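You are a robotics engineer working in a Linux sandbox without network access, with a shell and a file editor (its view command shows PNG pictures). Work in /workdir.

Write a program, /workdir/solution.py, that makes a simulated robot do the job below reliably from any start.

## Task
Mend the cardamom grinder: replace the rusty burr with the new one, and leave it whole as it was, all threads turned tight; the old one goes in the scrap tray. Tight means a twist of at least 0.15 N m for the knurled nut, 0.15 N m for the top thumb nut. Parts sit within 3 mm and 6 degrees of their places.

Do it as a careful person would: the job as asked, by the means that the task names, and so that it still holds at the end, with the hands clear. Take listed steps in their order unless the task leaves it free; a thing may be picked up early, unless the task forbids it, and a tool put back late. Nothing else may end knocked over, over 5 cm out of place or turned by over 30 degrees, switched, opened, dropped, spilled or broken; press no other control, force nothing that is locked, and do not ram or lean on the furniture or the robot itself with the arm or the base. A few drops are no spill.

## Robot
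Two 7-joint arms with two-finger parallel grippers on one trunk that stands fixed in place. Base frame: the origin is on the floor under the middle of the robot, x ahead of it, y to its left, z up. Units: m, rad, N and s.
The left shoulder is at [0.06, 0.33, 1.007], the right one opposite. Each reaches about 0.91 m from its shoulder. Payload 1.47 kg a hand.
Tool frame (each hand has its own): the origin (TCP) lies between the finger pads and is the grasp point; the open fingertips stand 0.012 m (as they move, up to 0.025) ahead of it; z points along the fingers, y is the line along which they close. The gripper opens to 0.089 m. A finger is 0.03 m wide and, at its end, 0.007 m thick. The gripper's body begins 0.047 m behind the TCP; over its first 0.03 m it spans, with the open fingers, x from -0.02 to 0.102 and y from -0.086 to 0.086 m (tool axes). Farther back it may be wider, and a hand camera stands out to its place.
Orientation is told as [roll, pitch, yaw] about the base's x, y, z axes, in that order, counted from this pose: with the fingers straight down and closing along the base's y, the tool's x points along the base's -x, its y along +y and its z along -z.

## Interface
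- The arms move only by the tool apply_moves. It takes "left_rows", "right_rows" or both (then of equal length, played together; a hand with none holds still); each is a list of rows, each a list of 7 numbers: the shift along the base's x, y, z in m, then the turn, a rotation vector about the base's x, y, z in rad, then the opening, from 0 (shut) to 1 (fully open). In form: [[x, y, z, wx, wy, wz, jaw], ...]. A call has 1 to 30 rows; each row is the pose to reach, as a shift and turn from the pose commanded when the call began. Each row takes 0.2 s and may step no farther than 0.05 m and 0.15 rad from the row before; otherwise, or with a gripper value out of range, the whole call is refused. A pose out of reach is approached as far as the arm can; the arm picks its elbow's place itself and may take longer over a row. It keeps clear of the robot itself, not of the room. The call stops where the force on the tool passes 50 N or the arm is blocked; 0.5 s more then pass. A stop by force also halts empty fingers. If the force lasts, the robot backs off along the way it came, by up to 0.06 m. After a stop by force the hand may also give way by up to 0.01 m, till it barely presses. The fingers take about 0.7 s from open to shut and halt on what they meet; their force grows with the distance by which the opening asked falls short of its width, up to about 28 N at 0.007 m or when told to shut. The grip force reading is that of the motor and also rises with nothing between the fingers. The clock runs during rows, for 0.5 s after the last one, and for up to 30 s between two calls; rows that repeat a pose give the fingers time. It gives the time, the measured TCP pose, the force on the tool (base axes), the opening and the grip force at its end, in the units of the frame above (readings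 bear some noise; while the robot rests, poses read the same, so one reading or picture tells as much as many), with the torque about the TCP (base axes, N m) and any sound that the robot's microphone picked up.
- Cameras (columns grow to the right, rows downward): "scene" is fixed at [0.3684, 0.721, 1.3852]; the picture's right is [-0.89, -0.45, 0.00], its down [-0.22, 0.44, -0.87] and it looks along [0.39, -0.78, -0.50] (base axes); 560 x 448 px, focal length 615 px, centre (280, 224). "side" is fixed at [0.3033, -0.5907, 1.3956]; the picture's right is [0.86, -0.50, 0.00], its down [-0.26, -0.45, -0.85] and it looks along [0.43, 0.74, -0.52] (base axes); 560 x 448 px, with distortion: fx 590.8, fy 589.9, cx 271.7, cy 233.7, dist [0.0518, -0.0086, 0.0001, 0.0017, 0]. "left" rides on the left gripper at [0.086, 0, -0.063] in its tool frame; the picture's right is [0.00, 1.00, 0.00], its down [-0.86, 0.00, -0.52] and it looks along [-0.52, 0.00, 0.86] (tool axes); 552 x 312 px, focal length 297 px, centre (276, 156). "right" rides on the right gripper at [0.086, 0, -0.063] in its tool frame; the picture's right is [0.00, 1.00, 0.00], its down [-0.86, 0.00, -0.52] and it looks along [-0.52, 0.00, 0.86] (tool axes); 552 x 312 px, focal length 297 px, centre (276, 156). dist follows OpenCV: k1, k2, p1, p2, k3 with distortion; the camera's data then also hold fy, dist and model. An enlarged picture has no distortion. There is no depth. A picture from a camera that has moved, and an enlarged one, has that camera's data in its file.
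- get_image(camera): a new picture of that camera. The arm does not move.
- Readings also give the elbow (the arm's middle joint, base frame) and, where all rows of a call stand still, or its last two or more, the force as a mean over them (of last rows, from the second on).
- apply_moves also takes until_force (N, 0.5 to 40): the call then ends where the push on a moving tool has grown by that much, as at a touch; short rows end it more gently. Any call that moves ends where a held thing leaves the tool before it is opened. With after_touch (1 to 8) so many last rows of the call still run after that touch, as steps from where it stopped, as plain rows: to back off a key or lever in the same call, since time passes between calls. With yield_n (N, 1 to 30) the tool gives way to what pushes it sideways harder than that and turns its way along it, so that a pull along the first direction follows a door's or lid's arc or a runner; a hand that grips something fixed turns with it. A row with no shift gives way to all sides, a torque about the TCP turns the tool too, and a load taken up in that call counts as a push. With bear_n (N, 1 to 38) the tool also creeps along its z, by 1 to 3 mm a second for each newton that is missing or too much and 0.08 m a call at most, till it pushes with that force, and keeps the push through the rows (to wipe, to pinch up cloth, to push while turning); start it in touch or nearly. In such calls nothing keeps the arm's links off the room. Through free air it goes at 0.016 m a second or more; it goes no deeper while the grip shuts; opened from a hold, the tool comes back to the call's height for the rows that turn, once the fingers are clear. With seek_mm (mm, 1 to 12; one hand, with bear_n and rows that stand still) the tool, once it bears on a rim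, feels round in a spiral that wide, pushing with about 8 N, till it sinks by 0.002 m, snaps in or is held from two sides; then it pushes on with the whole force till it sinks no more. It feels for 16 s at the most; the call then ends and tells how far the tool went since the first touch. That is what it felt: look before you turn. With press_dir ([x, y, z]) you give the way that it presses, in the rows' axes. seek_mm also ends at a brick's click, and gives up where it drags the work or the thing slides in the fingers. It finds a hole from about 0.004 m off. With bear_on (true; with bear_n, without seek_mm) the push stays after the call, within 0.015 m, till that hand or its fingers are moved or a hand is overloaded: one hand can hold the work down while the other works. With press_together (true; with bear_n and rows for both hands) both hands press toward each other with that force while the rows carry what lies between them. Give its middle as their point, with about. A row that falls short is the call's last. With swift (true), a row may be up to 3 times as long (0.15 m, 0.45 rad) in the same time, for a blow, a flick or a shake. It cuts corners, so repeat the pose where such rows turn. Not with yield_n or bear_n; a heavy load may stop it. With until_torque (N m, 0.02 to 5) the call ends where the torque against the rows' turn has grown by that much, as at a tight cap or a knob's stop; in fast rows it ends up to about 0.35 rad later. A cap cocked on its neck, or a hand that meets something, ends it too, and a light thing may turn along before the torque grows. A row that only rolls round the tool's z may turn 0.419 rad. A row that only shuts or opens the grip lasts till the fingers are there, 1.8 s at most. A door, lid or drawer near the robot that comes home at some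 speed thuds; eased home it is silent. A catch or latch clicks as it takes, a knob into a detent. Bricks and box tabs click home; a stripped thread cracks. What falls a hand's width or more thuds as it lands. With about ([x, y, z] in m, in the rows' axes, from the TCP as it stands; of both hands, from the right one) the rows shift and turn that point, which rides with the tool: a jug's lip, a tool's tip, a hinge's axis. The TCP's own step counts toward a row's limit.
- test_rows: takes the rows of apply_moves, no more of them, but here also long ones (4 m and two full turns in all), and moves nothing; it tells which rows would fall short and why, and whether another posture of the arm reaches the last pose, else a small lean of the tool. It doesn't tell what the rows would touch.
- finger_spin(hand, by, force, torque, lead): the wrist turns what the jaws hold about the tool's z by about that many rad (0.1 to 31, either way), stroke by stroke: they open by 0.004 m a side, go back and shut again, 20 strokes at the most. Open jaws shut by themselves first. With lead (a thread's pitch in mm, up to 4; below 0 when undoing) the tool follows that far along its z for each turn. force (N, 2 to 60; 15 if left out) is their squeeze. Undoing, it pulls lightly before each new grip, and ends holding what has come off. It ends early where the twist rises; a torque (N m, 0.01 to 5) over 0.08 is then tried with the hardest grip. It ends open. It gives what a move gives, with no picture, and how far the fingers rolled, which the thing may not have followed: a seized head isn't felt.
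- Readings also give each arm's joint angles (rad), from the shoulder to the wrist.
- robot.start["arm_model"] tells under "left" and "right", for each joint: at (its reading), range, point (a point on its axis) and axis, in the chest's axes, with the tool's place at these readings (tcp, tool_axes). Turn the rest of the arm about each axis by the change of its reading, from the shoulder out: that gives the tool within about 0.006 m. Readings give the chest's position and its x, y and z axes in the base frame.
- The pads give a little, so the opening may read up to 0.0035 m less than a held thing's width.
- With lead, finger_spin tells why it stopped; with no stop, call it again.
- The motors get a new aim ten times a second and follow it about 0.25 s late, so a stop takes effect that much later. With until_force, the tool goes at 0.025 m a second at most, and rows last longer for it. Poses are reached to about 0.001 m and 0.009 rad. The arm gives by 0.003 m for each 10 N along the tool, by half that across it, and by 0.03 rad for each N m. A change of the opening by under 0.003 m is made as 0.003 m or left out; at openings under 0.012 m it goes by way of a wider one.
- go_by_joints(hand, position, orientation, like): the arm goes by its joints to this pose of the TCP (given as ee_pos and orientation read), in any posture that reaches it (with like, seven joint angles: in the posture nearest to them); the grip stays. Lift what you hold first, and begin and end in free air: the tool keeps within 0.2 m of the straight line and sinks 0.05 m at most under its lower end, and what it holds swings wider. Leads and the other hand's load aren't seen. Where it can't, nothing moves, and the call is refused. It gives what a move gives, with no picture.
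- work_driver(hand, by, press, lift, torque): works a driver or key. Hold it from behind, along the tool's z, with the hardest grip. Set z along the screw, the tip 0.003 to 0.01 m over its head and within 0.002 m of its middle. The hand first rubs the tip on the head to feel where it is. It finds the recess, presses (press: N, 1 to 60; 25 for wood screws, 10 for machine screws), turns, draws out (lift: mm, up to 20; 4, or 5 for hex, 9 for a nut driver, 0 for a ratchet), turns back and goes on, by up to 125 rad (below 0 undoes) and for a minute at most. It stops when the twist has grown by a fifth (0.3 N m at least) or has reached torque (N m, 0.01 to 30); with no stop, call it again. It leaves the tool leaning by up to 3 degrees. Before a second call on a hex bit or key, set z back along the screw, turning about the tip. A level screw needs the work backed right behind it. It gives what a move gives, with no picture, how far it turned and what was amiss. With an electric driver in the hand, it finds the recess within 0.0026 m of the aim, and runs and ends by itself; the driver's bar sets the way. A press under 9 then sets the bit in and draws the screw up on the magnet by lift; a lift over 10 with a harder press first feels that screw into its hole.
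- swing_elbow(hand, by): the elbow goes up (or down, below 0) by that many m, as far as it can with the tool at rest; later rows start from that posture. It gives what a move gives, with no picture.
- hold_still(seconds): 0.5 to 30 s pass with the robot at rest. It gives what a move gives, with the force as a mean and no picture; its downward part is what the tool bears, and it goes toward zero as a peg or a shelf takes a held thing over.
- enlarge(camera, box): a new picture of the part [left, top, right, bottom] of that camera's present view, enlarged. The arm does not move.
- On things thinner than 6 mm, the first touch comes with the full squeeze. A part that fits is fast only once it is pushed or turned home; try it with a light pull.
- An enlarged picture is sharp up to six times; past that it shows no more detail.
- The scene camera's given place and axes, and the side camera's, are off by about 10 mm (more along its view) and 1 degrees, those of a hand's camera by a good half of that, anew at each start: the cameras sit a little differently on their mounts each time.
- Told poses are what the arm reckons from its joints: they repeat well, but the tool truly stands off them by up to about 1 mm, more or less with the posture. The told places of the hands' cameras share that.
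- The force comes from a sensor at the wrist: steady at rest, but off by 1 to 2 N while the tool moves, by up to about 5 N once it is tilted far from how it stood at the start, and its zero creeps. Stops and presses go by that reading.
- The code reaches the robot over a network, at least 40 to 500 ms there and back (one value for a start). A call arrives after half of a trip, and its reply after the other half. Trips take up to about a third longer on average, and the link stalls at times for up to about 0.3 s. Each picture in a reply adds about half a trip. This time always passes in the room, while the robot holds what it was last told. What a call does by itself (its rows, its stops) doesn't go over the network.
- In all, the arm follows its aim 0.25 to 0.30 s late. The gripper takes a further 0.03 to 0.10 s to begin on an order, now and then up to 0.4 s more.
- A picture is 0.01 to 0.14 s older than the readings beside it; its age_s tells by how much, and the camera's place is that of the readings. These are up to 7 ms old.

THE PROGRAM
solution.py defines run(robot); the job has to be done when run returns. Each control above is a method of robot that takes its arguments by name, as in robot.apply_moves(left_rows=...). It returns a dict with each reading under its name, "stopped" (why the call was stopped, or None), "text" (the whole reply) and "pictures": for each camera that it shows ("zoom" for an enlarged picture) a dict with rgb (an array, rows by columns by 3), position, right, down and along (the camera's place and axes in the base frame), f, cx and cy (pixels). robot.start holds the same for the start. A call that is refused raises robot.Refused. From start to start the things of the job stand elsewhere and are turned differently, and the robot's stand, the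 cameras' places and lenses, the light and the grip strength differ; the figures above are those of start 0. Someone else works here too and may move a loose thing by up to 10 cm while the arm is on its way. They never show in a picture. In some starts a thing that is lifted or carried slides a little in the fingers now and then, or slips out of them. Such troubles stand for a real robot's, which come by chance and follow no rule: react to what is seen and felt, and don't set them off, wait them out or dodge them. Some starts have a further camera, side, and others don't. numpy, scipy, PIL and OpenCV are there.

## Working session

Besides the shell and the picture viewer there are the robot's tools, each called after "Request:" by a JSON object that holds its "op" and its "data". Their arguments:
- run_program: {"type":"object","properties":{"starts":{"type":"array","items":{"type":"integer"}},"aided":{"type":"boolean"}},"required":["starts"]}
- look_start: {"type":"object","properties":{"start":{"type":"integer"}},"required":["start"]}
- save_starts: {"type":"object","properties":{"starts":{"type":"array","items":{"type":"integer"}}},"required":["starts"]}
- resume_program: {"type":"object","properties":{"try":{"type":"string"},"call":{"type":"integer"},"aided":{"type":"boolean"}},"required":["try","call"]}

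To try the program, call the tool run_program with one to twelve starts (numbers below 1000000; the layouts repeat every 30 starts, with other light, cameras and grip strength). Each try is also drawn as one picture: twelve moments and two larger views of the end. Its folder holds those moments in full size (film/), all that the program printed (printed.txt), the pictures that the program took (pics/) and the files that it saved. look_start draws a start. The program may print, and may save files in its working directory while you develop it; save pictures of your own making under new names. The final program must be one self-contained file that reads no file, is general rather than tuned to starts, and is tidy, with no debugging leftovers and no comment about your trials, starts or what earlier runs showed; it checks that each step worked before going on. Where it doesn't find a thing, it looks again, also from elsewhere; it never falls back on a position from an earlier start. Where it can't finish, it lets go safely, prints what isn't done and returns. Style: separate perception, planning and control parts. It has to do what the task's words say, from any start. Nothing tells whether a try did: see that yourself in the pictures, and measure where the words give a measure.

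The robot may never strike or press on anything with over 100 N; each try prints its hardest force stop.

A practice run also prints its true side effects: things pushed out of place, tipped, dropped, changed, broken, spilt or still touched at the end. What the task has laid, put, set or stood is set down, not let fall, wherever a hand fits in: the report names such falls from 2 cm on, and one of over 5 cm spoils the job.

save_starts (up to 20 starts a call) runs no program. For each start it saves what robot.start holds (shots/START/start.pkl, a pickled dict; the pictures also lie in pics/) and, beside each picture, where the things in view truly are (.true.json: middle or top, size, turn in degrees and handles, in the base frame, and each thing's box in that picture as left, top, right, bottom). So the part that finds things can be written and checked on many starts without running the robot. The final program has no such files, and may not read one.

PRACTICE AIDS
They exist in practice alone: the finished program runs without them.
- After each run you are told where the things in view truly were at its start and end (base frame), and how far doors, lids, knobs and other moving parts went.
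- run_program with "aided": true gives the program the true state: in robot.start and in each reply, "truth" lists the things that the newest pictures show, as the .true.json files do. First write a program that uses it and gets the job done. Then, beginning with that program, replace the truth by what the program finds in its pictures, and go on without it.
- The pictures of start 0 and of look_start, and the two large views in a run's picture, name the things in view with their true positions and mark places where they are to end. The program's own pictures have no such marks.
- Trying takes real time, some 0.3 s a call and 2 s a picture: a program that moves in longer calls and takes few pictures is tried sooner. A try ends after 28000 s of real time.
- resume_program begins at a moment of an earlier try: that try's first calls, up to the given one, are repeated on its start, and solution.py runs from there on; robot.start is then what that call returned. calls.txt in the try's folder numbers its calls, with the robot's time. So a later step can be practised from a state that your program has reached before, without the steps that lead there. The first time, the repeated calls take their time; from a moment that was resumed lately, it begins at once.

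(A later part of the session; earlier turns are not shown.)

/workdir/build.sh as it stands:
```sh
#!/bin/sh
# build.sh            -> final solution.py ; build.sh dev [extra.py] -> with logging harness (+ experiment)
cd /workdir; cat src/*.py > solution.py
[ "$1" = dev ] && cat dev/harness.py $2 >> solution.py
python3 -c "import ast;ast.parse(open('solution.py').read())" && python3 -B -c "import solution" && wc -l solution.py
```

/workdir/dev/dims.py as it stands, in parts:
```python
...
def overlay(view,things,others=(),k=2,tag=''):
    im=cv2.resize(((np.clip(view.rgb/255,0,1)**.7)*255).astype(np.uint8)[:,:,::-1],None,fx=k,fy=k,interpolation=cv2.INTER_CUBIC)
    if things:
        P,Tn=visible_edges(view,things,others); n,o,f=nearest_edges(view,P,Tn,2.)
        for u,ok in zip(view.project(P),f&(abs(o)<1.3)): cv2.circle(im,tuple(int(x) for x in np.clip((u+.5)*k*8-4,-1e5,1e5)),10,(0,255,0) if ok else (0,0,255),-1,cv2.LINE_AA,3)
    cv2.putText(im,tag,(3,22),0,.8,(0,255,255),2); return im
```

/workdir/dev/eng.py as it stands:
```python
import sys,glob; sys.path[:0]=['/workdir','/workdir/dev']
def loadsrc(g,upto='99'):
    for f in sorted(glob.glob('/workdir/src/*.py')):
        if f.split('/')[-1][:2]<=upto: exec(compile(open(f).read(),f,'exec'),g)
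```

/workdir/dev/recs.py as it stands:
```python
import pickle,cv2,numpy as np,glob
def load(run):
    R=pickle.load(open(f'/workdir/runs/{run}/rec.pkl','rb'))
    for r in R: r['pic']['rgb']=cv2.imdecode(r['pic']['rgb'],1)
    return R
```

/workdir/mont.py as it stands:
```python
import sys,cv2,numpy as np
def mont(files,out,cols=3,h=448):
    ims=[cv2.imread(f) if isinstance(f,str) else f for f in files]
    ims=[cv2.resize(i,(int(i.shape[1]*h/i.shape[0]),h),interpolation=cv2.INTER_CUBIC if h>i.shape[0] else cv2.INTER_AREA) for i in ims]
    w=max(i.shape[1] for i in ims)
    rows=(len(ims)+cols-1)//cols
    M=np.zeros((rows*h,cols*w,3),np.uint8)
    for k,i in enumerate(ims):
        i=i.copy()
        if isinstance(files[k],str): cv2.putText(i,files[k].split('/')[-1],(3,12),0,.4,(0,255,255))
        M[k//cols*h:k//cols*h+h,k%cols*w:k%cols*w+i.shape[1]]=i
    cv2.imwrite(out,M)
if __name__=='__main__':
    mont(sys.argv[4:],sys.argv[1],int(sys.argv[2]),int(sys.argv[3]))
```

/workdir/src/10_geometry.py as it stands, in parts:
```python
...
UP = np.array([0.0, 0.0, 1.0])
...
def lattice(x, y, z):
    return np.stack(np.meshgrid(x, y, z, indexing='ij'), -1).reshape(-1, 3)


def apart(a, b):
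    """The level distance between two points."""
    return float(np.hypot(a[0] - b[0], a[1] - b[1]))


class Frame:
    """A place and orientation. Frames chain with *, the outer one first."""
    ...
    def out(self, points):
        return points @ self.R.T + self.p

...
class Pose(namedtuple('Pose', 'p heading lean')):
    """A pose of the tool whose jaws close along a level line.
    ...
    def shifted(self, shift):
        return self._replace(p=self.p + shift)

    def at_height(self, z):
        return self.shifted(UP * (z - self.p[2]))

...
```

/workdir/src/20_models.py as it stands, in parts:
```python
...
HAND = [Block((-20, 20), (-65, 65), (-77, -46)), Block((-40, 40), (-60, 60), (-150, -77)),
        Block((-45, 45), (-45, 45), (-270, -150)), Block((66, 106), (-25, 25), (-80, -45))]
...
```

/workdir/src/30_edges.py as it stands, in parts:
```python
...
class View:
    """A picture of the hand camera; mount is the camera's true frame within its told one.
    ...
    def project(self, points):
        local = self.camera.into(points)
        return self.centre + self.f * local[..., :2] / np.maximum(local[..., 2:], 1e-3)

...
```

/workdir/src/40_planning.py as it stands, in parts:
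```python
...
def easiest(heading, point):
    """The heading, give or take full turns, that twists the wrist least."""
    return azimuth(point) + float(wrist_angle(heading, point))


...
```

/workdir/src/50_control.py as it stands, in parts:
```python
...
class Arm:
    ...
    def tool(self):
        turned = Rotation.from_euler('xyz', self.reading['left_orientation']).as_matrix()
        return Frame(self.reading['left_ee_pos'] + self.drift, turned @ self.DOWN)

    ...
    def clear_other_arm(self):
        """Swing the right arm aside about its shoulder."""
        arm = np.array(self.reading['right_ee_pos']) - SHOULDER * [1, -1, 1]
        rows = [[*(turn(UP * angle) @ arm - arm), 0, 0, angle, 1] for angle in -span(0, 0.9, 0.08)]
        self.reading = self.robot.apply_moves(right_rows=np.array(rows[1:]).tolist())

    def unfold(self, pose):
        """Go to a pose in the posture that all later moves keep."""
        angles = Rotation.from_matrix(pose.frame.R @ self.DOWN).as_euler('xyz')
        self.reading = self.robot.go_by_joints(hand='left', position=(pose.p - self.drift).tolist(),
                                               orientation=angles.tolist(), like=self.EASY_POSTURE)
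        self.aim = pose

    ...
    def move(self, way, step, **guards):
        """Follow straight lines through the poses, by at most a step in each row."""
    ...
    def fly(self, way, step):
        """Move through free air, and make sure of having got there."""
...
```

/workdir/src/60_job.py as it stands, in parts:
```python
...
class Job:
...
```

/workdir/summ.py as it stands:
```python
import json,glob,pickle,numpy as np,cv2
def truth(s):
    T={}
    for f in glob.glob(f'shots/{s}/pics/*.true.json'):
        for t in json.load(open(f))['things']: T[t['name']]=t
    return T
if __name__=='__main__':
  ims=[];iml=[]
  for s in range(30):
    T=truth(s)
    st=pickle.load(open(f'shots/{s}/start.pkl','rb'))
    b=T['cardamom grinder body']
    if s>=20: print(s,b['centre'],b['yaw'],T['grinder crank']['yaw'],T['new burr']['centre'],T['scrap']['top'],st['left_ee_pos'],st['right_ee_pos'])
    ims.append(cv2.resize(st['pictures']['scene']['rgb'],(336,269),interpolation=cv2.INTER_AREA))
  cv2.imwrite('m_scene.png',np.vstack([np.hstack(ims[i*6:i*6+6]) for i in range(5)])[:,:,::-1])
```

```bash
cd /workdir && tail -n +38 runs/013_start1/log.txt | cut -c1-215 | grep -v 'stack e=' | head -120
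```

```text
      ~ body  e=[-0.9 -1.4 -0.9] yaw=-59.5/-60.0 tilt=0.0/0 
      ~ new burr  e=[-1.4 -1.4 -0.1] yaw=-0.0/70.0 tilt=0.0/0 
15 t=25.0 remove>take_off>sight_on_shaft>travel r16 p=[0.6621, 0.0947, 0.9447] q7=0.019 F=[0.0, 0.2, 0.0] Mz=0.0 w=0.0367 a glass[0.61, 0.405, 0.764]y-90t0 cpu=0.6
16 pic8 remove>take_off>sight_on_shaft
      track sup=0.88 n=553
      track sup=0.79 n=86
      ~ body  e=[-0.1 -1.1 -0.9] yaw=-59.7/-60.0 tilt=0.0/0 
17 t=26.1 remove>take_off>reach_down r1 p=[0.6635, 0.0951, 0.9426] q7=0.017 F=[-0.1, 0.1, 0.0] Mz=-0.01 w=0.0367 
18 t=28.3 remove>take_off>reach_down>lower r8 p=[0.6639, 0.095, 0.9194] q7=0.017 F=[0.1, 0.3, 0.2] Mz=-0.01 w=0.0367 
19 t=31.4 remove>take_off>unscrew>regrip>shut_on r9 p=[0.6632, 0.0951, 0.9189] q7=-2.683 F=[0.1, -0.3, 0.1] Mz=-0.05 w=0.0236 
20 t=35.6 remove>take_off>unscrew r14 p=[0.6631, 0.0952, 0.9197] q7=2.531 F=[-0.5, -0.1, -0.5] Mz=0.02 w=0.0236 r crank[0.664, 0.065, 0.895]y-88t2 led nut[0.663, 0.095, 0.876]y-59t0 umb nut[0.663, 0.095, 0.904]y-110
21 t=41.5 remove>take_off>unscrew>regrip>shut_on r16 p=[0.6636, 0.0947, 0.9211] q7=-2.531 F=[1.9, 1.9, 1.6] Mz=-0.03 w=0.0236 r crank[0.664, 0.064, 0.895]y-88t2 
22 t=42.3 remove>take_off>unscrew>yield_sideways r1 p=[0.6636, 0.0947, 0.9211] q7=-2.531 F=[2.0, 1.7, 1.7] Mz=-0.03 w=0.0236 
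23 t=43.2 remove>take_off>unscrew>yield_sideways r1 p=[0.6636, 0.0947, 0.9211] q7=-2.531 F=[0.6, 1.0, 2.4] Mz=0.01 w=0.0236 
24 t=46.6 remove>take_off>unscrew r14 p=[0.6635, 0.0949, 0.922] q7=2.541 F=[-0.2, 0.6, 2.4] Mz=-0.03 w=0.0236 r crank[0.664, 0.064, 0.895]y-87t4 umb nut[0.663, 0.095, 0.905]y-161t0 
25 t=51.3 remove>take_off>unscrew>regrip>shut_on r16 p=[0.6642, 0.0948, 0.9207] q7=-2.539 F=[0.6, 0.1, -0.3] Mz=-0.03 w=0.0236 
26 t=54.7 remove>take_off>unscrew r14 p=[0.6637, 0.0943, 0.9218] q7=2.539 F=[0.0, -0.4, -0.3] Mz=-0.02 w=0.0236 r crank[0.664, 0.064, 0.894]y-88t5 umb nut[0.663, 0.095, 0.906]y148t0 
27 t=59.4 remove>take_off>unscrew>regrip>shut_on r16 p=[0.664, 0.095, 0.9223] q7=-2.538 F=[-0.2, 0.6, -0.2] Mz=-0.03 w=0.0236 
28 t=62.8 remove>take_off>unscrew r14 p=[0.6639, 0.0944, 0.9228] q7=2.543 F=[0.2, -0.4, 0.2] Mz=-0.01 w=0.0236 r crank[0.664, 0.064, 0.894]y-88t6 umb nut[0.663, 0.095, 0.907]y98t0 
29 t=67.5 remove>take_off>unscrew>regrip>shut_on r16 p=[0.6638, 0.0947, 0.9225] q7=-2.555 F=[0.2, 0.8, -0.3] Mz=-0.02 w=0.024 
30 t=70.9 remove>take_off>unscrew r14 p=[0.6636, 0.0948, 0.9236] q7=2.538 F=[0.1, -0.2, 0.2] Mz=0.0 w=0.024 er body[0.664, 0.095, 0.82]y-60t0 ng ring[0.664, 0.095, 0.816]y-60t0  hopper[0.664, 0.095, 0.842]y-60t0 r c
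31 t=75.6 remove>take_off>unscrew>regrip>shut_on r16 p=[0.6638, 0.095, 0.9236] q7=-2.531 F=[0.4, 0.2, 0.1] Mz=-0.02 w=0.024 umb nut[0.663, 0.095, 0.907]y48t0 
32 t=79.2 remove>take_off>unscrew r14 p=[0.6639, 0.0946, 0.9245] q7=2.539 F=[0.2, -0.3, 0.0] Mz=-0.03 w=0.024 umb nut[0.664, 0.095, 0.908]y-4t0 
33 t=83.8 remove>take_off>unscrew>regrip>shut_on r16 p=[0.6644, 0.0949, 0.9247] q7=-2.536 F=[0.4, 0.1, 0.5] Mz=-0.03 w=0.0236 
34 t=87.3 remove>take_off>unscrew r14 p=[0.6641, 0.0943, 0.9256] q7=2.541 F=[0.4, -0.2, -0.1] Mz=0.01 w=0.0236 umb nut[0.664, 0.095, 0.909]y-55t0 
35 t=91.9 remove>take_off>unscrew>regrip>shut_on r16 p=[0.6642, 0.0948, 0.9261] q7=-2.538 F=[-0.1, 1.3, 1.0] Mz=-0.03 w=0.0236 
36 t=95.4 remove>take_off>unscrew r14 p=[0.664, 0.0947, 0.9263] q7=2.539 F=[0.6, -0.2, 0.0] Mz=-0.01 w=0.0236 umb nut[0.664, 0.096, 0.909]y-107t0 
37 t=97.0 remove>take_off>unscrew r5 p=[0.6637, 0.0946, 0.9313] q7=2.538 F=[0.1, 0.1, -0.7] Mz=0.0 w=0.0236 umb nut[0.663, 0.096, 0.914]y-107t0 
      ~ load thumb nut [ 0.4  0.8 27.1] e=[ 0.6 -1.5 -0.1] yaw=-0.0/-107.0 tilt=0.0/0
38 t=97.9 remove>take_off r1 p=[0.6636, 0.0948, 0.9374] q7=2.539 F=[0.2, 0.2, -0.8] Mz=0.0 w=0.0236 umb nut[0.663, 0.096, 0.92]y-107t0 
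      plan_parking {'crank': ([0.75, 0.151], 0.31), 'grinding ring': ([0.601, 0.191], -0.31), 'hopper': ([0.611, -0.049], -0.63), 'knurled nut': ([0.72, 0.211], 0.31), 'thumb nut': ([0.66, 0.231], -0.63)}
39 t=103.8 remove>park>set_down>travel r23 p=[0.6445, 0.2431, 0.8262] q7=-0.445 F=[0.3, -0.1, -0.5] Mz=-0.01 w=0.0236 umb nut[0.645, 0.243, 0.809]y86t0 a glass[0.7, 0.49, 0.764]y-90t0 cpu=0.5
40 pic9 remove>park>set_down
      track sup=0.78 n=85
      ground_looks True
      ~ load thumb nut [-1. -0. 29.] e=[-1.5 -0.8 -2. ] yaw=-166.7/86.0 tilt=0.0/0
41 t=105.3 remove>park>set_down>travel r3 p=[0.6619, 0.2306, 0.7786] q7=-0.424 F=[0.2, 0.0, -0.5] Mz=0.0 w=0.0236 umb nut[0.662, 0.231, 0.761]y86t0 a glass[0.61, 0.49, 0.764]y-90t0 
42 t=107.3 remove>park>set_down>lower r6 p=[0.6618, 0.2309, 0.7646] q7=-0.424 F=[0.6, 0.2, 0.1] Mz=0.01 w=0.0236 umb nut[0.662, 0.231, 0.748]y86t0 stopped in row 6 (left hand): the force on the tool changed  
43 t=108.8 remove>park>set_down>let_go>open r1 p=[0.6617, 0.231, 0.7646] q7=-0.424 F=[0.4, 0.3, 0.0] Mz=0.0 w=0.0367 umb nut[0.662, 0.231, 0.747]y86t0 
      ~ thumb nut  e=[-1.1 -0.  -0.4] yaw=-166.7/86.0 tilt=0.0/0 
44 t=110.0 remove>park>set_down>rise r2 p=[0.6614, 0.2307, 0.815] q7=-0.428 F=[0.2, 0.1, 0.0] Mz=0.0 w=0.0367 
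45 pic10 remove>park>set_down
      track sup=0.93 n=85
      ~ thumb nut  e=[-0.3 -0.9 -0.5] yaw=-166.7/86.0 tilt=0.1/0 
46 t=112.5 remove>take_off>sight_on_shaft>travel r8 p=[0.6634, 0.0944, 0.9445] q7=-1.103 F=[0.2, 0.3, 0.0] Mz=-0.01 w=0.0337 a glass[0.61, 0.405, 0.764]y-90t0 
47 pic11 remove>take_off>sight_on_shaft
      track sup=0.86 n=514
      track sup=0.97 n=70
      ~ body  e=[-0.9 -1.2 -0.8] yaw=-59.5/-60.0 tilt=0.1/0 
48 t=113.6 remove>take_off>reach_down r1 p=[0.6631, 0.0941, 0.9393] q7=-1.08 F=[0.5, 0.1, -0.2] Mz=0.0 w=0.0337 
49 t=116.3 remove>take_off>reach_down>lower r10 p=[0.6636, 0.0943, 0.9108] q7=-1.075 F=[0.4, 0.1, -0.1] Mz=0.0 w=0.0337 
50 t=117.3 remove>take_off>shut_on r1 p=[0.6636, 0.0943, 0.9107] q7=-1.075 F=[0.3, 0.1, -0.1] Mz=0.0 w=0.0219 
      ~ load crank [ 0.1  0.1 26.4] e=[ 0.2 -2.2  2.1] yaw=-88.4/-88.0 tilt=4.2/7
51 t=118.6 remove>take_off r3 p=[0.6631, 0.0939, 0.9361] q7=-1.079 F=[0.2, 0.1, -0.7] Mz=-0.02 w=0.0219 r crank[0.664, 0.064, 0.919]y-88t7 
      plan_parking {'crank': ([0.75, 0.151], 0.31), 'grinding ring': ([0.601, 0.191], -0.31), 'hopper': ([0.611, -0.049], -0.63), 'knurled nut': ([0.72, 0.211], 0.31)}
52 t=123.0 remove>park>set_down>travel r16 p=[0.729, 0.1454, 0.8249] q7=0.583 F=[0.2, 0.4, -0.6] Mz=-0.01 w=0.0219 r crank[0.76, 0.156, 0.811]y18t2 
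53 pic12 remove>park>set_down
      track sup=0.92 n=88
      ground_looks True
      ~ load crank [-1.6  0.  27.9] e=[-0.2 -1.4 -0.8] yaw=17.8/18.0 tilt=1.7/2
54 t=124.8 remove>park>set_down>travel r4 p=[0.751, 0.1504, 0.7861] q7=0.572 F=[-3.7, 0.4, 10.9] Mz=-0.11 w=0.0219 r crank[0.782, 0.161, 0.773]y18t1 a glass[0.7, 0.405, 0.764]y-90t0 
55 t=125.6 remove>park>set_down>travel r1 p=[0.7507, 0.1504, 0.7851] q7=0.576 F=[-2.0, -0.9, 19.3] Mz=-0.11 w=0.0219 r crank[0.781, 0.161, 0.771]y18t2 
Trouble with the crank: the arm does not reach that far.
      plan_parking {'crank': ([0.76, 0.141], 0.31), 'grinding ring': ([0.601, 0.191], -0.31), 'hopper': ([0.611, -0.049], -0.63), 'knurled nut': ([0.74, 0.201], -0.0)}
56 t=127.5 remove>park>set_down>travel r3 p=[0.7368, 0.1392, 0.8092] q7=0.614 F=[0.2, 0.2, -0.8] Mz=-0.02 w=0.0219 r crank[0.768, 0.15, 0.796]y18t0 a glass[0.61, 0.405, 0.764]y-90t0 
57 t=129.1 remove>park>set_down>travel r1 p=[0.7407, 0.1366, 0.826] q7=0.607 F=[0.5, 0.0, -0.7] Mz=0.0 w=0.0219 r crank[0.771, 0.147, 0.813]y18t0 
58 pic13 remove>park>set_down
      track sup=0.93 n=88
      ground_looks True
      ~ load crank [-1.6  0.1 27.9] e=[-0.1 -1.5 -0.4] yaw=17.9/18.0 tilt=0.0/0
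59 t=130.8 remove>park>set_down>travel r4 p=[0.7599, 0.1432, 0.7771] q7=0.593 F=[3.9, 0.2, -0.1] Mz=0.1 w=0.0219 r crank[0.79, 0.154, 0.764]y18t1 a glass[0.7, 0.405, 0.764]y-90t0 
60 t=132.0 remove>park>set_down>lower r6 p=[0.7601, 0.1437, 0.7756] q7=0.593 F=[2.4, 1.1, -1.4] Mz=0.0 w=0.0219 r crank[0.79, 0.154, 0.762]y18t1 stopped in row 3 (left hand): the force on the tool changed  
61 t=133.2 remove>park>set_down>lower r6 p=[0.7602, 0.1431, 0.775] q7=0.593 F=[3.1, 1.2, -2.0] Mz=0.0 w=0.0219 r crank[0.791, 0.154, 0.762]y18t1 stopped in row 3 (left hand): the force on the tool changed  
62 t=134.3 remove>park>set_down>lower r6 p=[0.76, 0.1429, 0.775] q7=0.593 F=[2.3, 0.6, -1.4] Mz=0.04 w=0.0219 r crank[0.79, 0.154, 0.761]y18t1 stopped in row 2 (left hand): the force on the tool changed  
63 t=136.1 remove>park>set_down r2 p=[0.7589, 0.139, 0.795] q7=0.597 F=[0.3, 0.2, -0.7] Mz=-0.01 w=0.0219 er body[0.663, 0.095, 0.82]y-60t0 ng ring[0.663, 0.095, 0.816]y-60t0  hopper[0.663, 0.095, 0.842]y-60t0 r cra
64 t=137.0 remove>park>set_down r1 p=[0.7592, 0.1415, 0.7956] q7=0.593 F=[0.3, 0.3, -0.6] Mz=-0.01 w=0.0219 r crank[0.79, 0.152, 0.782]y18t0 
65 t=141.8 remove>park>set_down>survey>overviews>travel r21 p=[0.5894, 0.0527, 1.2386] q7=0.607 F=[0.7, 0.8, -0.8] Mz=-0.07 w=0.0219 r crank[0.624, 0.053, 1.24]y0t24 
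66 pic14 remove>park>set_down>survey>overviews
67 pic15 remove>park>set_down>survey>overviews
68 pic16 remove>park>set_down>survey>overviews
69 pic17 remove>park>set_down>survey>overviews
      track sup=0.83 n=441
      track sup=0.00 n=0
      track sup=1.00 n=86
      find_loose sup=1.00 n=12
      ~ body  e=[-0.6 -1.2 -0.9] yaw=-59.6/-60.0 tilt=0.0/0 
      ~ thumb nut  e=[-1.  -1.8 -0.5] yaw=-166.7/86.0 tilt=0.5/0 
70 t=146.4 remove>park>set_down>survey>overviews>travel r13 p=[0.7195, 0.152, 1.059] q7=0.394 F=[0.4, 0.2, -0.4] Mz=-0.03 w=0.0219 r crank[0.754, 0.152, 1.06]y0t24 a glass[0.61, 0.405, 0.764]y-90t0 cpu=0.6
71 pic18 remove>park>set_down>survey>overviews
72 pic19 remove>park>set_down>survey>overviews
73 pic20 remove>park>set_down>survey>overviews
74 pic21 remove>park>set_down>survey>overviews
      track sup=0.92 n=128
      track sup=0.76 n=29
      find_loose sup=1.00 n=59
      find_loose sup=0.47 n=86
      ~ body  e=[-0.3 -1.7 -0.9] yaw=-59.6/-60.0 tilt=0.0/0 
      ~ new burr  e=[-0.8 -0.9 -0.1] yaw=-0.0/70.0 tilt=0.0/0 
75 t=150.8 remove>park>set_down>survey>overviews>travel r10 p=[0.6991, -0.0685, 1.0594] q7=0.728 F=[0.7, 0.6, -0.4] Mz=-0.05 w=0.0219 r crank[0.734, -0.068, 1.061]y0t24 cpu=0.9
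76 pic22 remove>park>set_down>survey>overviews
77 pic23 remove>park>set_down>survey>overviews
78 pic24 remove>park>set_down>survey>overviews
79 pic25 remove>park>set_down>survey>overviews
      track sup=0.82 n=378
      track sup=0.97 n=59
      find_loose sup=0.44 n=80
      ~ body  e=[-0.4 -2.5 -0.9] yaw=-59.5/-60.0 tilt=0.0/0 
      ~ new burr  e=[-1.4 -1.9 -0.1] yaw=-0.0/70.0 tilt=0.1/0 
80 t=156.1 remove>park>set_down>survey>overviews>travel r17 p=[0.5601, 0.2732, 1.0888] q7=0.328 F=[0.7, 0.4, -0.8] Mz=-0.03 w=0.0219 r crank[0.595, 0.273, 1.09]y0t24 a glass[0.7, 0.49, 0.764]y-90t0 
81 pic26 remove>park>set_down>survey>overviews
82 pic27 remove>park>set_down>survey>overviews
83 pic28 remove>park>set_down>survey>overviews
84 pic29 remove>park>set_down>survey>overviews
      track sup=0.91 n=647
      track sup=0.97 n=59
      find_loose sup=0.80 n=20
      ~ body  e=[-0.1 -1.2 -0.9] yaw=-59.4/-60.0 tilt=0.0/0 
      ~ new burr  e=[-0.8 -0.6 -0.2] yaw=-0.0/70.0 tilt=0.0/0 
      ~ thumb nut  e=[-144.5   67.1  -12.4] yaw=0.0/86.0 tilt=0.0/0 
85 t=161.9 remove>park>set_down>survey>overviews>travel r18 p=[0.56, -0.1474, 1.0871] q7=1.04 F=[0.6, 0.4, -0.5] Mz=-0.05 w=0.0219 r crank[0.595, -0.147, 1.089]y0t24 
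```

View /workdir/runs/013_start1/film.png

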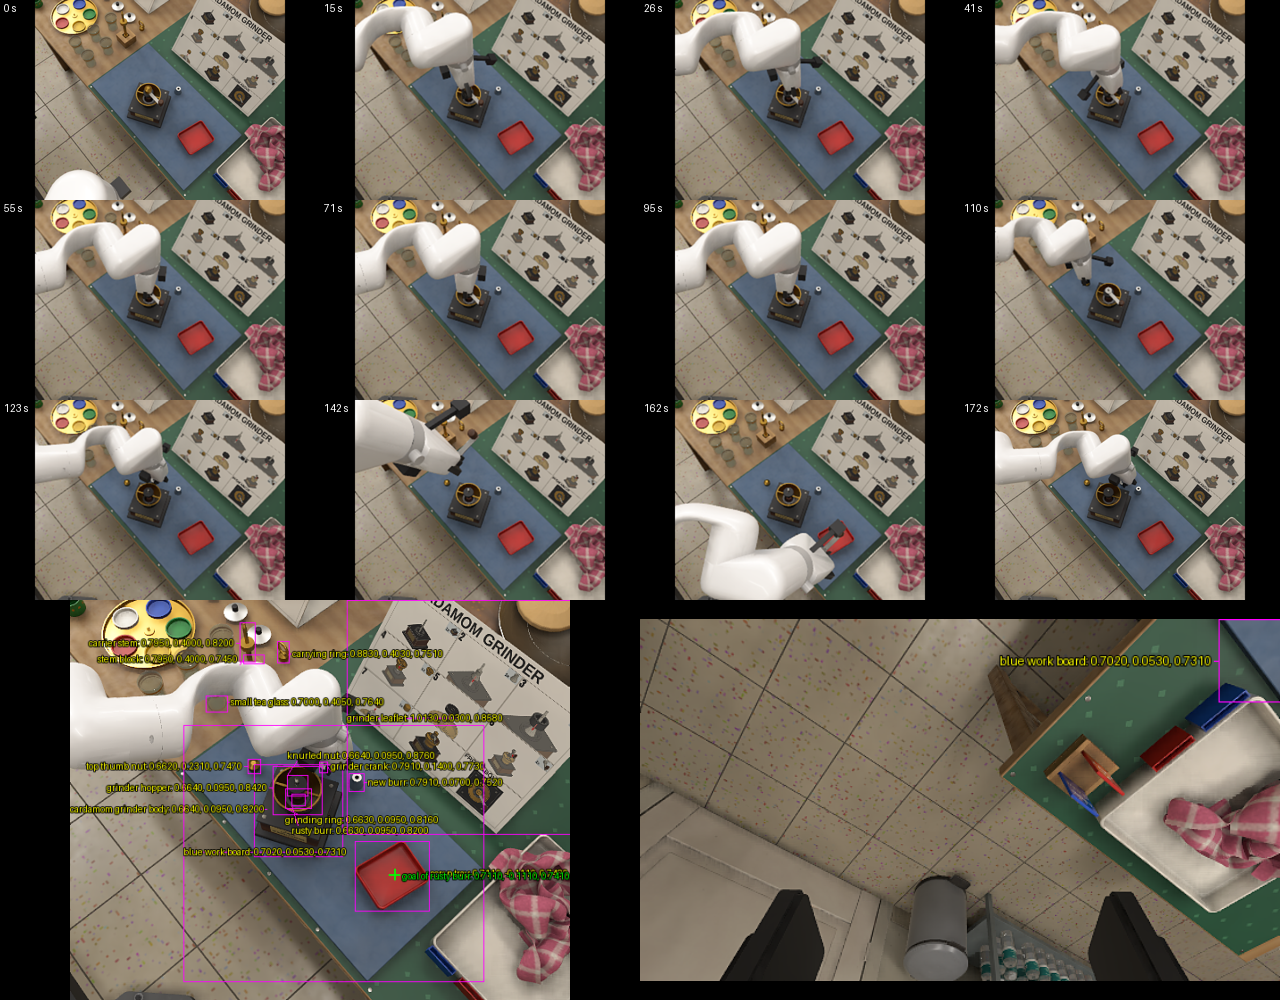

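```bash
cd /workdir && ls runs/013_start1/film runs/013_start1 | head -40; grep -n '^5[45] \|^59 \|^60 ' runs/013_start1/calls.txt | cut -c1-300; python3 - <<'EOF'
import cv2,glob
from mont import mont
f=sorted(glob.glob('runs/013_start1/film/*'))
print(f)
EOF
```

```text
runs/013_start1:
calls.txt
film
film.png
log.txt
pics
printed.txt
rec.pkl
solution.py

runs/013_start1/film:
00_0s.png
01_15s.png
02_26s.png
03_41s.png
04_55s.png
05_71s.png
06_95s.png
07_110s.png
08_123s.png
09_142s.png
10_162s.png
11_172s.png
54:54 124.8 s apply_moves
55:55 125.6 s apply_moves
59:59 130.8 s apply_moves
60:60 132.0 s apply_moves
['runs/013_start1/film/00_0s.png', 'runs/013_start1/film/01_15s.png', 'runs/013_start1/film/02_26s.png', 'runs/013_start1/film/03_41s.png', 'runs/013_start1/film/04_55s.png', 'runs/013_start1/film/05_71s.png', 'runs/013_start1/film/06_95s.png', 'runs/013_start1/film/07_110s.png', 'runs/013_start1/film/08_123s.png', 'runs/013_start1/film/09_142s.png', 'runs/013_start1/film/10_162s.png', 'runs/013_start1/film/11_172s.png']
```

```bash
cd /workdir && cat > dev/x_hand.py <<'EOF'
def _work(self):
    arm=self.arm; rb=arm.robot
    arm.clear_other_arm()
    # probe the hand's collision shape against the hopper rim
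    T=rb.T; b=np.array(T['cardamom grinder body']['centre']); b[2]=.737
    arm.unfold(Pose(np.array([.50,.30,1.0]),0.0,0.0))
    for h in (-0.4,1.17):
        arm.fly([arm.aim._replace(heading=h)],.04)
        rb.get_image(camera='scene')
        rb.enlarge(camera='scene',box=[0,150,350,430])
    away=np.array([0,1.,0]); arm.jaw=0.03
    for z in (.80,.78,.768):
        for h in (np.pi/2,np.pi/4,0.0,-np.pi/4):
            if z==.80 and h not in (np.pi/2,0.0): continue
            d=0.16 if h<0 else 0.135
            far=Pose(b+away*d,h,0.).at_height(z)
            if arm.aim.p[2]>.9: arm.fly([far.at_height(1.0),far],.04)
            else: arm.fly([far._replace(heading=arm.aim.heading,p=b+away*.16+UP*(z-.737)),far],.02)
            arm.move([far.shifted(-away*(d-.085))],.005,until_force=2)
            print('PROBE behind',round(.863-z,3),'heading',round(h,2),'radius',round(apart(arm.tool.p,b)-.043,4),arm.reading['left_force'],arm.reading['left_moment'])
    arm.fly([far.shifted(away*.0)],.02)
Job.work=_work; Job.withdraw=lambda s:None; Job.steps=lambda s:[]
EOF
./build.sh dev dev/x_hand.py; python3 - <<'EOF'
from summ import truth
for s in (1,11,7): print(truth(s)['cardamom grinder body'])
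EOF
```

```text
1756 solution.py
{'name': 'cardamom grinder body', 'centre': [0.663, 0.095, 0.82], 'size': [0.136, 0.136, 0.166], 'yaw': -60.0, 'tilt': 0, 'foot_top_z': [0.737, 0.903], 'box': [176, 178, 273, 259]}
{'name': 'cardamom grinder body', 'centre': [0.7, 0.26, 0.82], 'size': [0.136, 0.136, 0.166], 'yaw': -90.0, 'tilt': 0, 'foot_top_z': [0.737, 0.903], 'box': [234, 190, 307, 264]}
{'name': 'cardamom grinder body', 'centre': [0.63, 0.177, 0.82], 'size': [0.136, 0.136, 0.166], 'yaw': -79.0, 'tilt': 0, 'foot_top_z': [0.737, 0.903], 'box': [160, 167, 255, 248]}
```

```bash
cd /workdir && sed -i 's|away=np.array(\[0,1.,0\])|A=np.radians(120); away=level(A)|; s|for h in (np.pi/2,np.pi/4,0.0,-np.pi/4):|for h in (A,A-np.pi/4,A-np.pi/2,A-3*np.pi/4):|; s|h not in (np.pi/2,0.0)|h not in (A,A-np.pi/2)|; s|round(h,2)|round(h-A,2)|' dev/x_hand.py && ./build.sh dev dev/x_hand.py
```

```text
1756 solution.py
```

Request:
{"op": "run_program", "data": {"starts": [1], "aided": true}}

```text
start 1: the program ran to its end; ended at 70 s after 29 calls; force stops 0; side effects: none; picture: runs/014_start1/film.png
truly, at the start (base frame, m): cardamom grinder body middle [0.663, 0.095, 0.82], turned -60.0 degrees; new burr middle [0.791, 0.07, 0.752], turned 70.0 degrees; grinding ring middle [0.663, 0.095, 0.816], turned -60.0 degrees; grinder hopper middle [0.663, 0.095, 0.842], turned -60.0 degrees; grinder crank middle [0.663, 0.065, 0.896], turned -90.0 degrees; knurled nut middle [0.663, 0.095, 0.876], turned -60.0 degrees; top thumb nut middle [0.663, 0.095, 0.903], turned -60.0 degrees; rusty burr middle [0.663, 0.095, 0.82], turned -60.0 degrees; scrap top [0.711, -0.111, 0.741], turned -100.0 degrees
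truly, at the end (base frame, m): cardamom grinder body middle [0.663, 0.095, 0.82], turned -60.0 degrees; new burr middle [0.791, 0.07, 0.752], turned 70.0 degrees; grinding ring middle [0.663, 0.095, 0.816], turned -60.0 degrees; grinder hopper middle [0.663, 0.095, 0.842], turned -60.0 degrees; grinder crank middle [0.664, 0.065, 0.896], turned -90.0 degrees; knurled nut middle [0.663, 0.095, 0.876], turned -60.0 degrees; top thumb nut middle [0.663, 0.095, 0.903], turned -60.0 degrees; rusty burr middle [0.663, 0.095, 0.82], turned -60.0 degrees; scrap top [0.711, -0.111, 0.741], turned -100.0 degrees; small tea glass middle [0.61, 0.405, 0.764], turned -90.0 degrees; small tea glass middle [0.7, 0.405, 0.764], turned -90.0 degrees; blue work board middle [0.702, 0.053, 0.731], turned -90.0 degrees; small tea glass middle [0.61, 0.49, 0.764], turned -90.0 degrees; stem block middle [0.795, 0.4, 0.745], turned -90.0 degrees; carrier stem middle [0.795, 0.4, 0.82], turned -90.0 degrees; small tea glass middle [0.7, 0.49, 0.764], turned -90.0 degrees
The grinder is mended.
t =70.3
```

```bash
cd /workdir && grep PROBE runs/014_start1/log.txt; cat > dev/t_hand.py <<'EOF'
from dims import *
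R=load('014_start1'); ims=[]
for i,h in ((1,-.4),(3,1.17)):
    v=View(R[i]['pic'],Frame()); im=overlay(v,[],k=1.5); f=Pose(np.array([.5,.3,1.]),h,0.).frame
    for b in HAND:
        c=lattice(*zip(b.low,b.high)); u=v.project(f.out(c))*1.5
        for a in range(8):
            for d in (1,2,4):
                if not a&d: cv2.line(im,tuple(u[a].astype(int).tolist()),tuple(u[a|d].astype(int).tolist()),(0,0,255),1)
    ims.append(im)
mont(ims,'/workdir/m.png',2,670)
EOF
cd dev; python3 t_hand.py
```

```text
PROBE behind 0.063 heading 0.0 radius 0.0417 [-0.1, 0.2, 0.0] [-0.03, -0.01, -0.01]
PROBE behind 0.063 heading -1.57 radius 0.0614 [-0.7, 0.9, -0.1] [-0.07, -0.03, -0.02]
PROBE behind 0.083 heading 0.0 radius 0.0531 [-0.1, 0.3, 0.0] [-0.04, -0.01, -0.01]
PROBE behind 0.083 heading -0.79 radius 0.0493 [-0.4, 0.6, 0.3] [-0.06, -0.02, 0.0]
PROBE behind 0.083 heading -1.57 radius 0.0562 [-0.2, 0.2, 0.3] [-0.03, 0.0, -0.01]
PROBE behind 0.083 heading -2.36 radius 0.0497 [0.2, 0.3, -0.3] [-0.03, 0.02, 0.0]
PROBE behind 0.095 heading 0.0 radius 0.0543 [-0.3, 0.8, 0.2] [-0.09, -0.02, -0.01]
PROBE behind 0.095 heading -0.79 radius 0.0609 [-0.4, 0.3, 0.5] [-0.06, -0.04, -0.01]
PROBE behind 0.095 heading -1.57 radius 0.0712 [0.2, 0.2, 0.2] [-0.02, 0.03, 0.0]
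PROBE behind 0.095 heading -2.36 radius 0.0604 [0.1, 0.4, -0.3] [-0.03, 0.01, 0.0]
```

View /workdir/m.png

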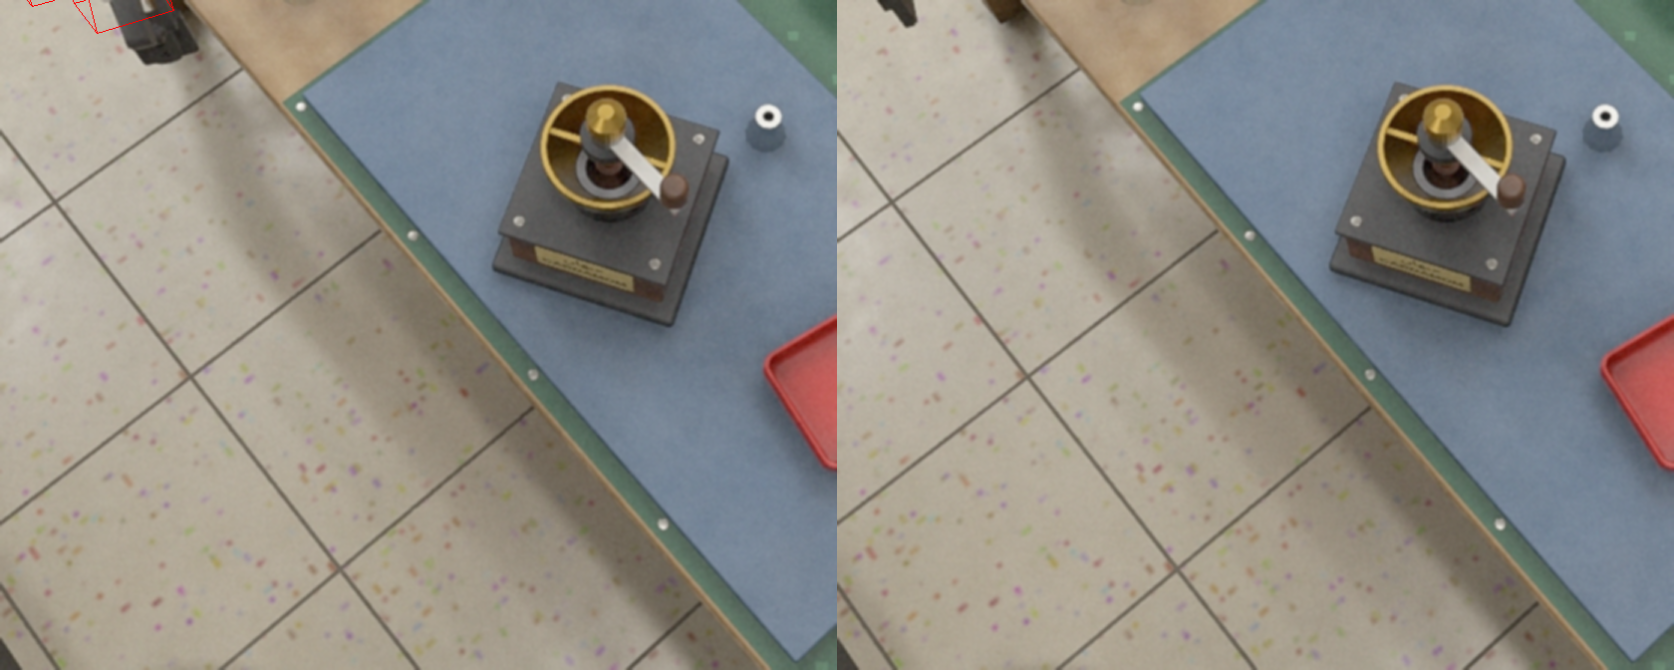

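```bash
cd /workdir && cut -c1-190 runs/014_start1/log.txt | sed -n 9,22p; tail -n 12 runs/013_start1/log.txt | cut -c1-200; python3 -c "
from summ import truth
print(truth(1)['grinder hopper'])"; python3 mont.py m.png 2 640 runs/013_start1/film/11_172s.png runs/014_start1/film/03*.png  runs/014_start1/film/01*.png runs/014_start1/film/02*.png
```

```text
9 t=15.1  r12 p=[0.5962, 0.2117, 0.8] q7=2.372 F=[0.2, 0.1, 0.1] Mz=0.0 w=0.0299 
10 t=17.8  r10 p=[0.6207, 0.1684, 0.8007] q7=2.438 F=[-0.1, 0.2, 0.0] Mz=-0.01 w=0.0299 a glass[0.61, 0.49, 0.764]y-90t0 
PROBE behind 0.063 heading 0.0 radius 0.0417 [-0.1, 0.2, 0.0] [-0.03, -0.01, -0.01]
11 t=21.6  r16 p=[0.5956, 0.2119, 0.7999] q7=0.929 F=[0.1, 0.2, 0.1] Mz=0.0 w=0.0299 a glass[0.7, 0.49, 0.764]y-90t0 
12 t=23.9  r10 p=[0.6107, 0.1854, 0.7993] q7=0.974 F=[-0.7, 0.9, -0.1] Mz=-0.02 w=0.0296 a glass[0.61, 0.49, 0.764]y-90t0 stopped in row 8 (left hand): the force on the tool changed  
PROBE behind 0.063 heading -1.57 radius 0.0614 [-0.7, 0.9, -0.1] [-0.07, -0.03, -0.02]
13 t=27.6  r15 p=[0.5958, 0.2118, 0.7801] q7=2.356 F=[0.2, 0.0, -0.2] Mz=-0.01 w=0.0299 a glass[0.7, 0.49, 0.764]y-90t0 
14 t=30.2  r10 p=[0.6149, 0.1782, 0.7813] q7=2.403 F=[-0.1, 0.3, 0.0] Mz=-0.01 w=0.0299 a glass[0.61, 0.49, 0.764]y-90t0 stopped in row 10 (left hand): the force on the tool changed 
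PROBE behind 0.083 heading 0.0 radius 0.0531 [-0.1, 0.3, 0.0] [-0.04, -0.01, -0.01]
15 t=32.8  r10 p=[0.5952, 0.2116, 0.7789] q7=1.641 F=[0.0, 0.0, -0.2] Mz=-0.01 w=0.0299 a glass[0.7, 0.49, 0.764]y-90t0 
16 t=35.6  r10 p=[0.6174, 0.1752, 0.7807] q7=1.686 F=[-0.4, 0.6, 0.3] Mz=0.0 w=0.0299 a glass[0.61, 0.49, 0.764]y-90t0 stopped in row 10 (left hand): the force on the tool changed 
PROBE behind 0.083 heading -0.79 radius 0.0493 [-0.4, 0.6, 0.3] [-0.06, -0.02, 0.0]
17 t=38.2  r10 p=[0.5954, 0.2128, 0.7785] q7=0.913 F=[0.1, 0.0, -0.2] Mz=0.0 w=0.0299 a glass[0.7, 0.49, 0.764]y-90t0 
18 t=40.7  r10 p=[0.6133, 0.1808, 0.7792] q7=0.96 F=[-0.2, 0.2, 0.3] Mz=-0.01 w=0.0299 a glass[0.61, 0.49, 0.764]y-90t0 stopped in row 9 (left hand): the force on the tool changed  
      plan_parking {'crank': ([0.76, 0.131], 0.31), 'grinding ring': ([0.601, 0.191], -0.31), 'hopper': ([0.611, -0.049], -0.63), 'knurled nut': ([0.73, 0.191], 0.31)}
      ~ body  e=[-1.3 -2.3 -0.9] yaw=-59.5/-60.0 tilt=0.0/0 
      ~ new burr  e=[-2.  -1.7 -0.2] yaw=-0.0/70.0 tilt=0.1/0 
90 t=169.8 withdraw>park>set_down>travel r27 p=[0.741, 0.1257, 0.826] q7=0.696 F=[0.3, 0.4, -0.9] Mz=-0.01 w=0.0219 r crank[0.772, 0.136, 0.813]y18t1 a glass[0.61, 0.405, 0.764]y-90t0 cpu=1.0
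91 pic34 withdraw>park>set_down
      track sup=0.93 n=88
      ground_looks True
      ~ load crank [-1.5  0.2 27.8] e=[-1.  -1.5 -0.4] yaw=17.8/18.0 tilt=0.0/1
92 t=171.6 withdraw>park>set_down>travel r4 p=[0.7606, 0.1308, 0.7873] q7=0.665 F=[-3.2, 0.3, 11.5] Mz=-0.13 w=0.0219 er body[0.664, 0.095, 0.82]y-60t0  hopper[0.664, 0.095, 0.842]y-60t0 r crank[0.791
93 t=172.4 withdraw>park>set_down>travel r1 p=[0.7603, 0.1303, 0.7862] q7=0.663 F=[-10.0, 2.2, 22.8] Mz=-0.37 w=0.0219 r crank[0.791, 0.14, 0.773]y18t2 
Stopped: the arm does not reach that far.
Not done: remove the crank, remove the knurled nut, remove the hopper, remove the grinding ring, scrap the rusty burr, fit the new burr, fit the grinding ring, fit the hopper, fit the knurled nut, fit
{'name': 'grinder hopper', 'centre': [0.663, 0.095, 0.842], 'size': [0.086, 0.086, 0.058], 'yaw': -60.0, 'tilt': 0, 'foot_top_z': [0.813, 0.871], 'box': [190, 232, 243, 284]}
```

View /workdir/m.png

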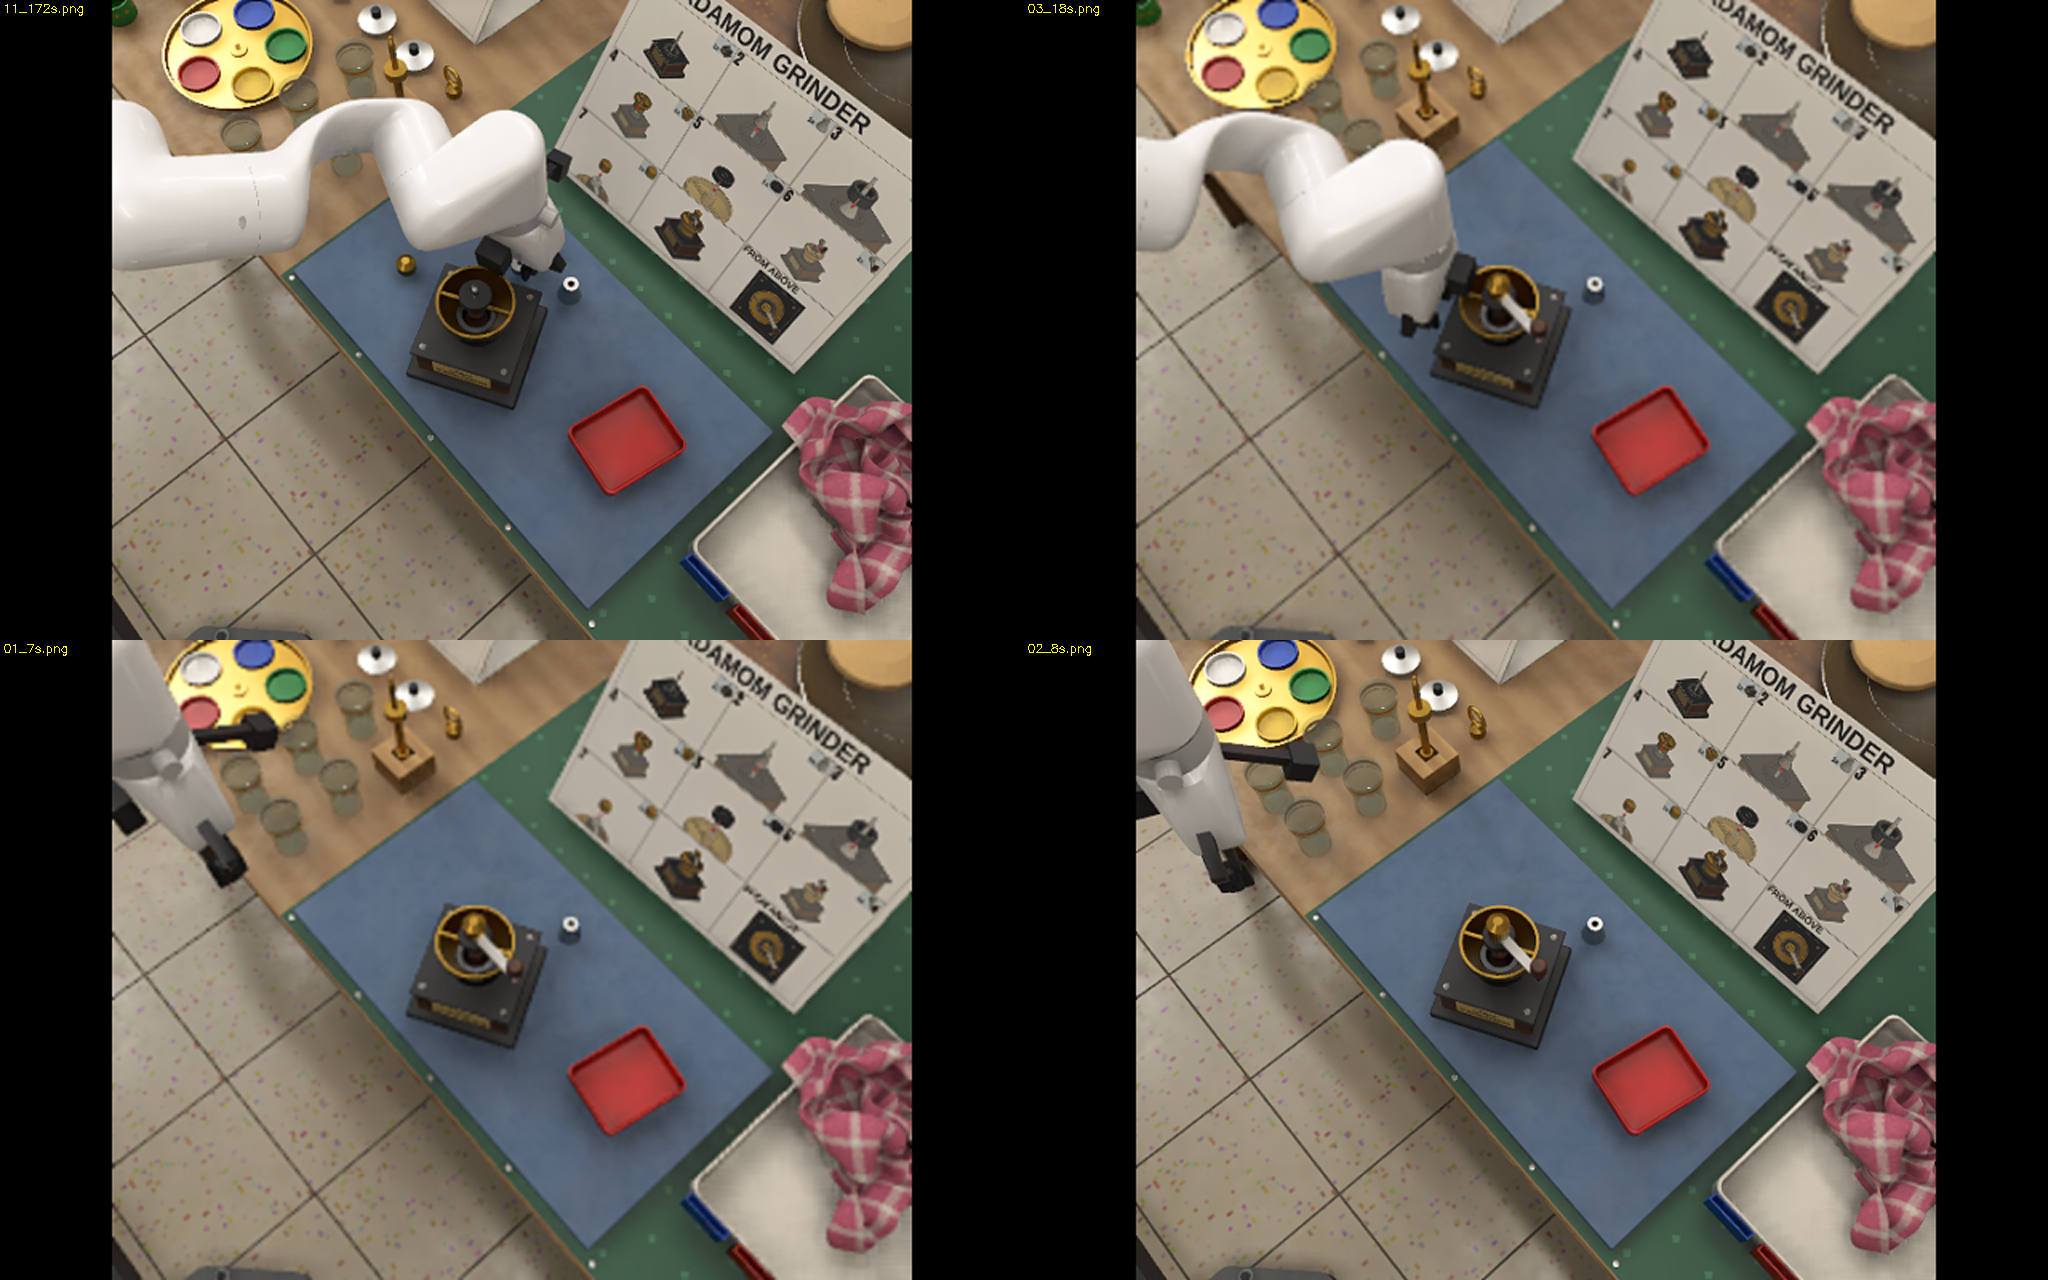

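```bash
cd /workdir && cat > dev/x_hand.py <<'EOF'
def _work(self):
    arm=self.arm; rb=arm.robot
    arm.clear_other_arm()
    cam=rb.start['pictures']['scene']; v=View(cam,Frame())
    p=np.array([.56,.05,1.0])
    arm.unfold(Pose(p,0.0,0.0))
    az=np.arctan2(*(p-v.camera.p)[1::-1])
    el=np.arctan2(v.camera.p[2]-p[2]-.1,apart(p,v.camera.p))
    for h,l in ((az-np.pi/2,0),(az-np.pi/2-np.pi/4,0),(az+np.pi/2,0),(az,-el),(az-np.pi/2,0)):
        arm.fly([Pose(p,easiest(h,p),l)],.04)
        u=v.project(arm.tool.out(np.array([0,0,-.1])))
        rb.enlarge(camera='scene',box=[int(x) for x in np.clip([u[0]-175,u[1]-140,u[0]+175,u[1]+140],0,[560,448,560,448])])
        rb.rec[-1]['tool']=(arm.tool.p,arm.tool.R)
Job.work=_work; Job.withdraw=lambda s:None; Job.steps=lambda s:[]
EOF
./build.sh dev dev/x_hand.py
```

```text
1748 solution.py
```

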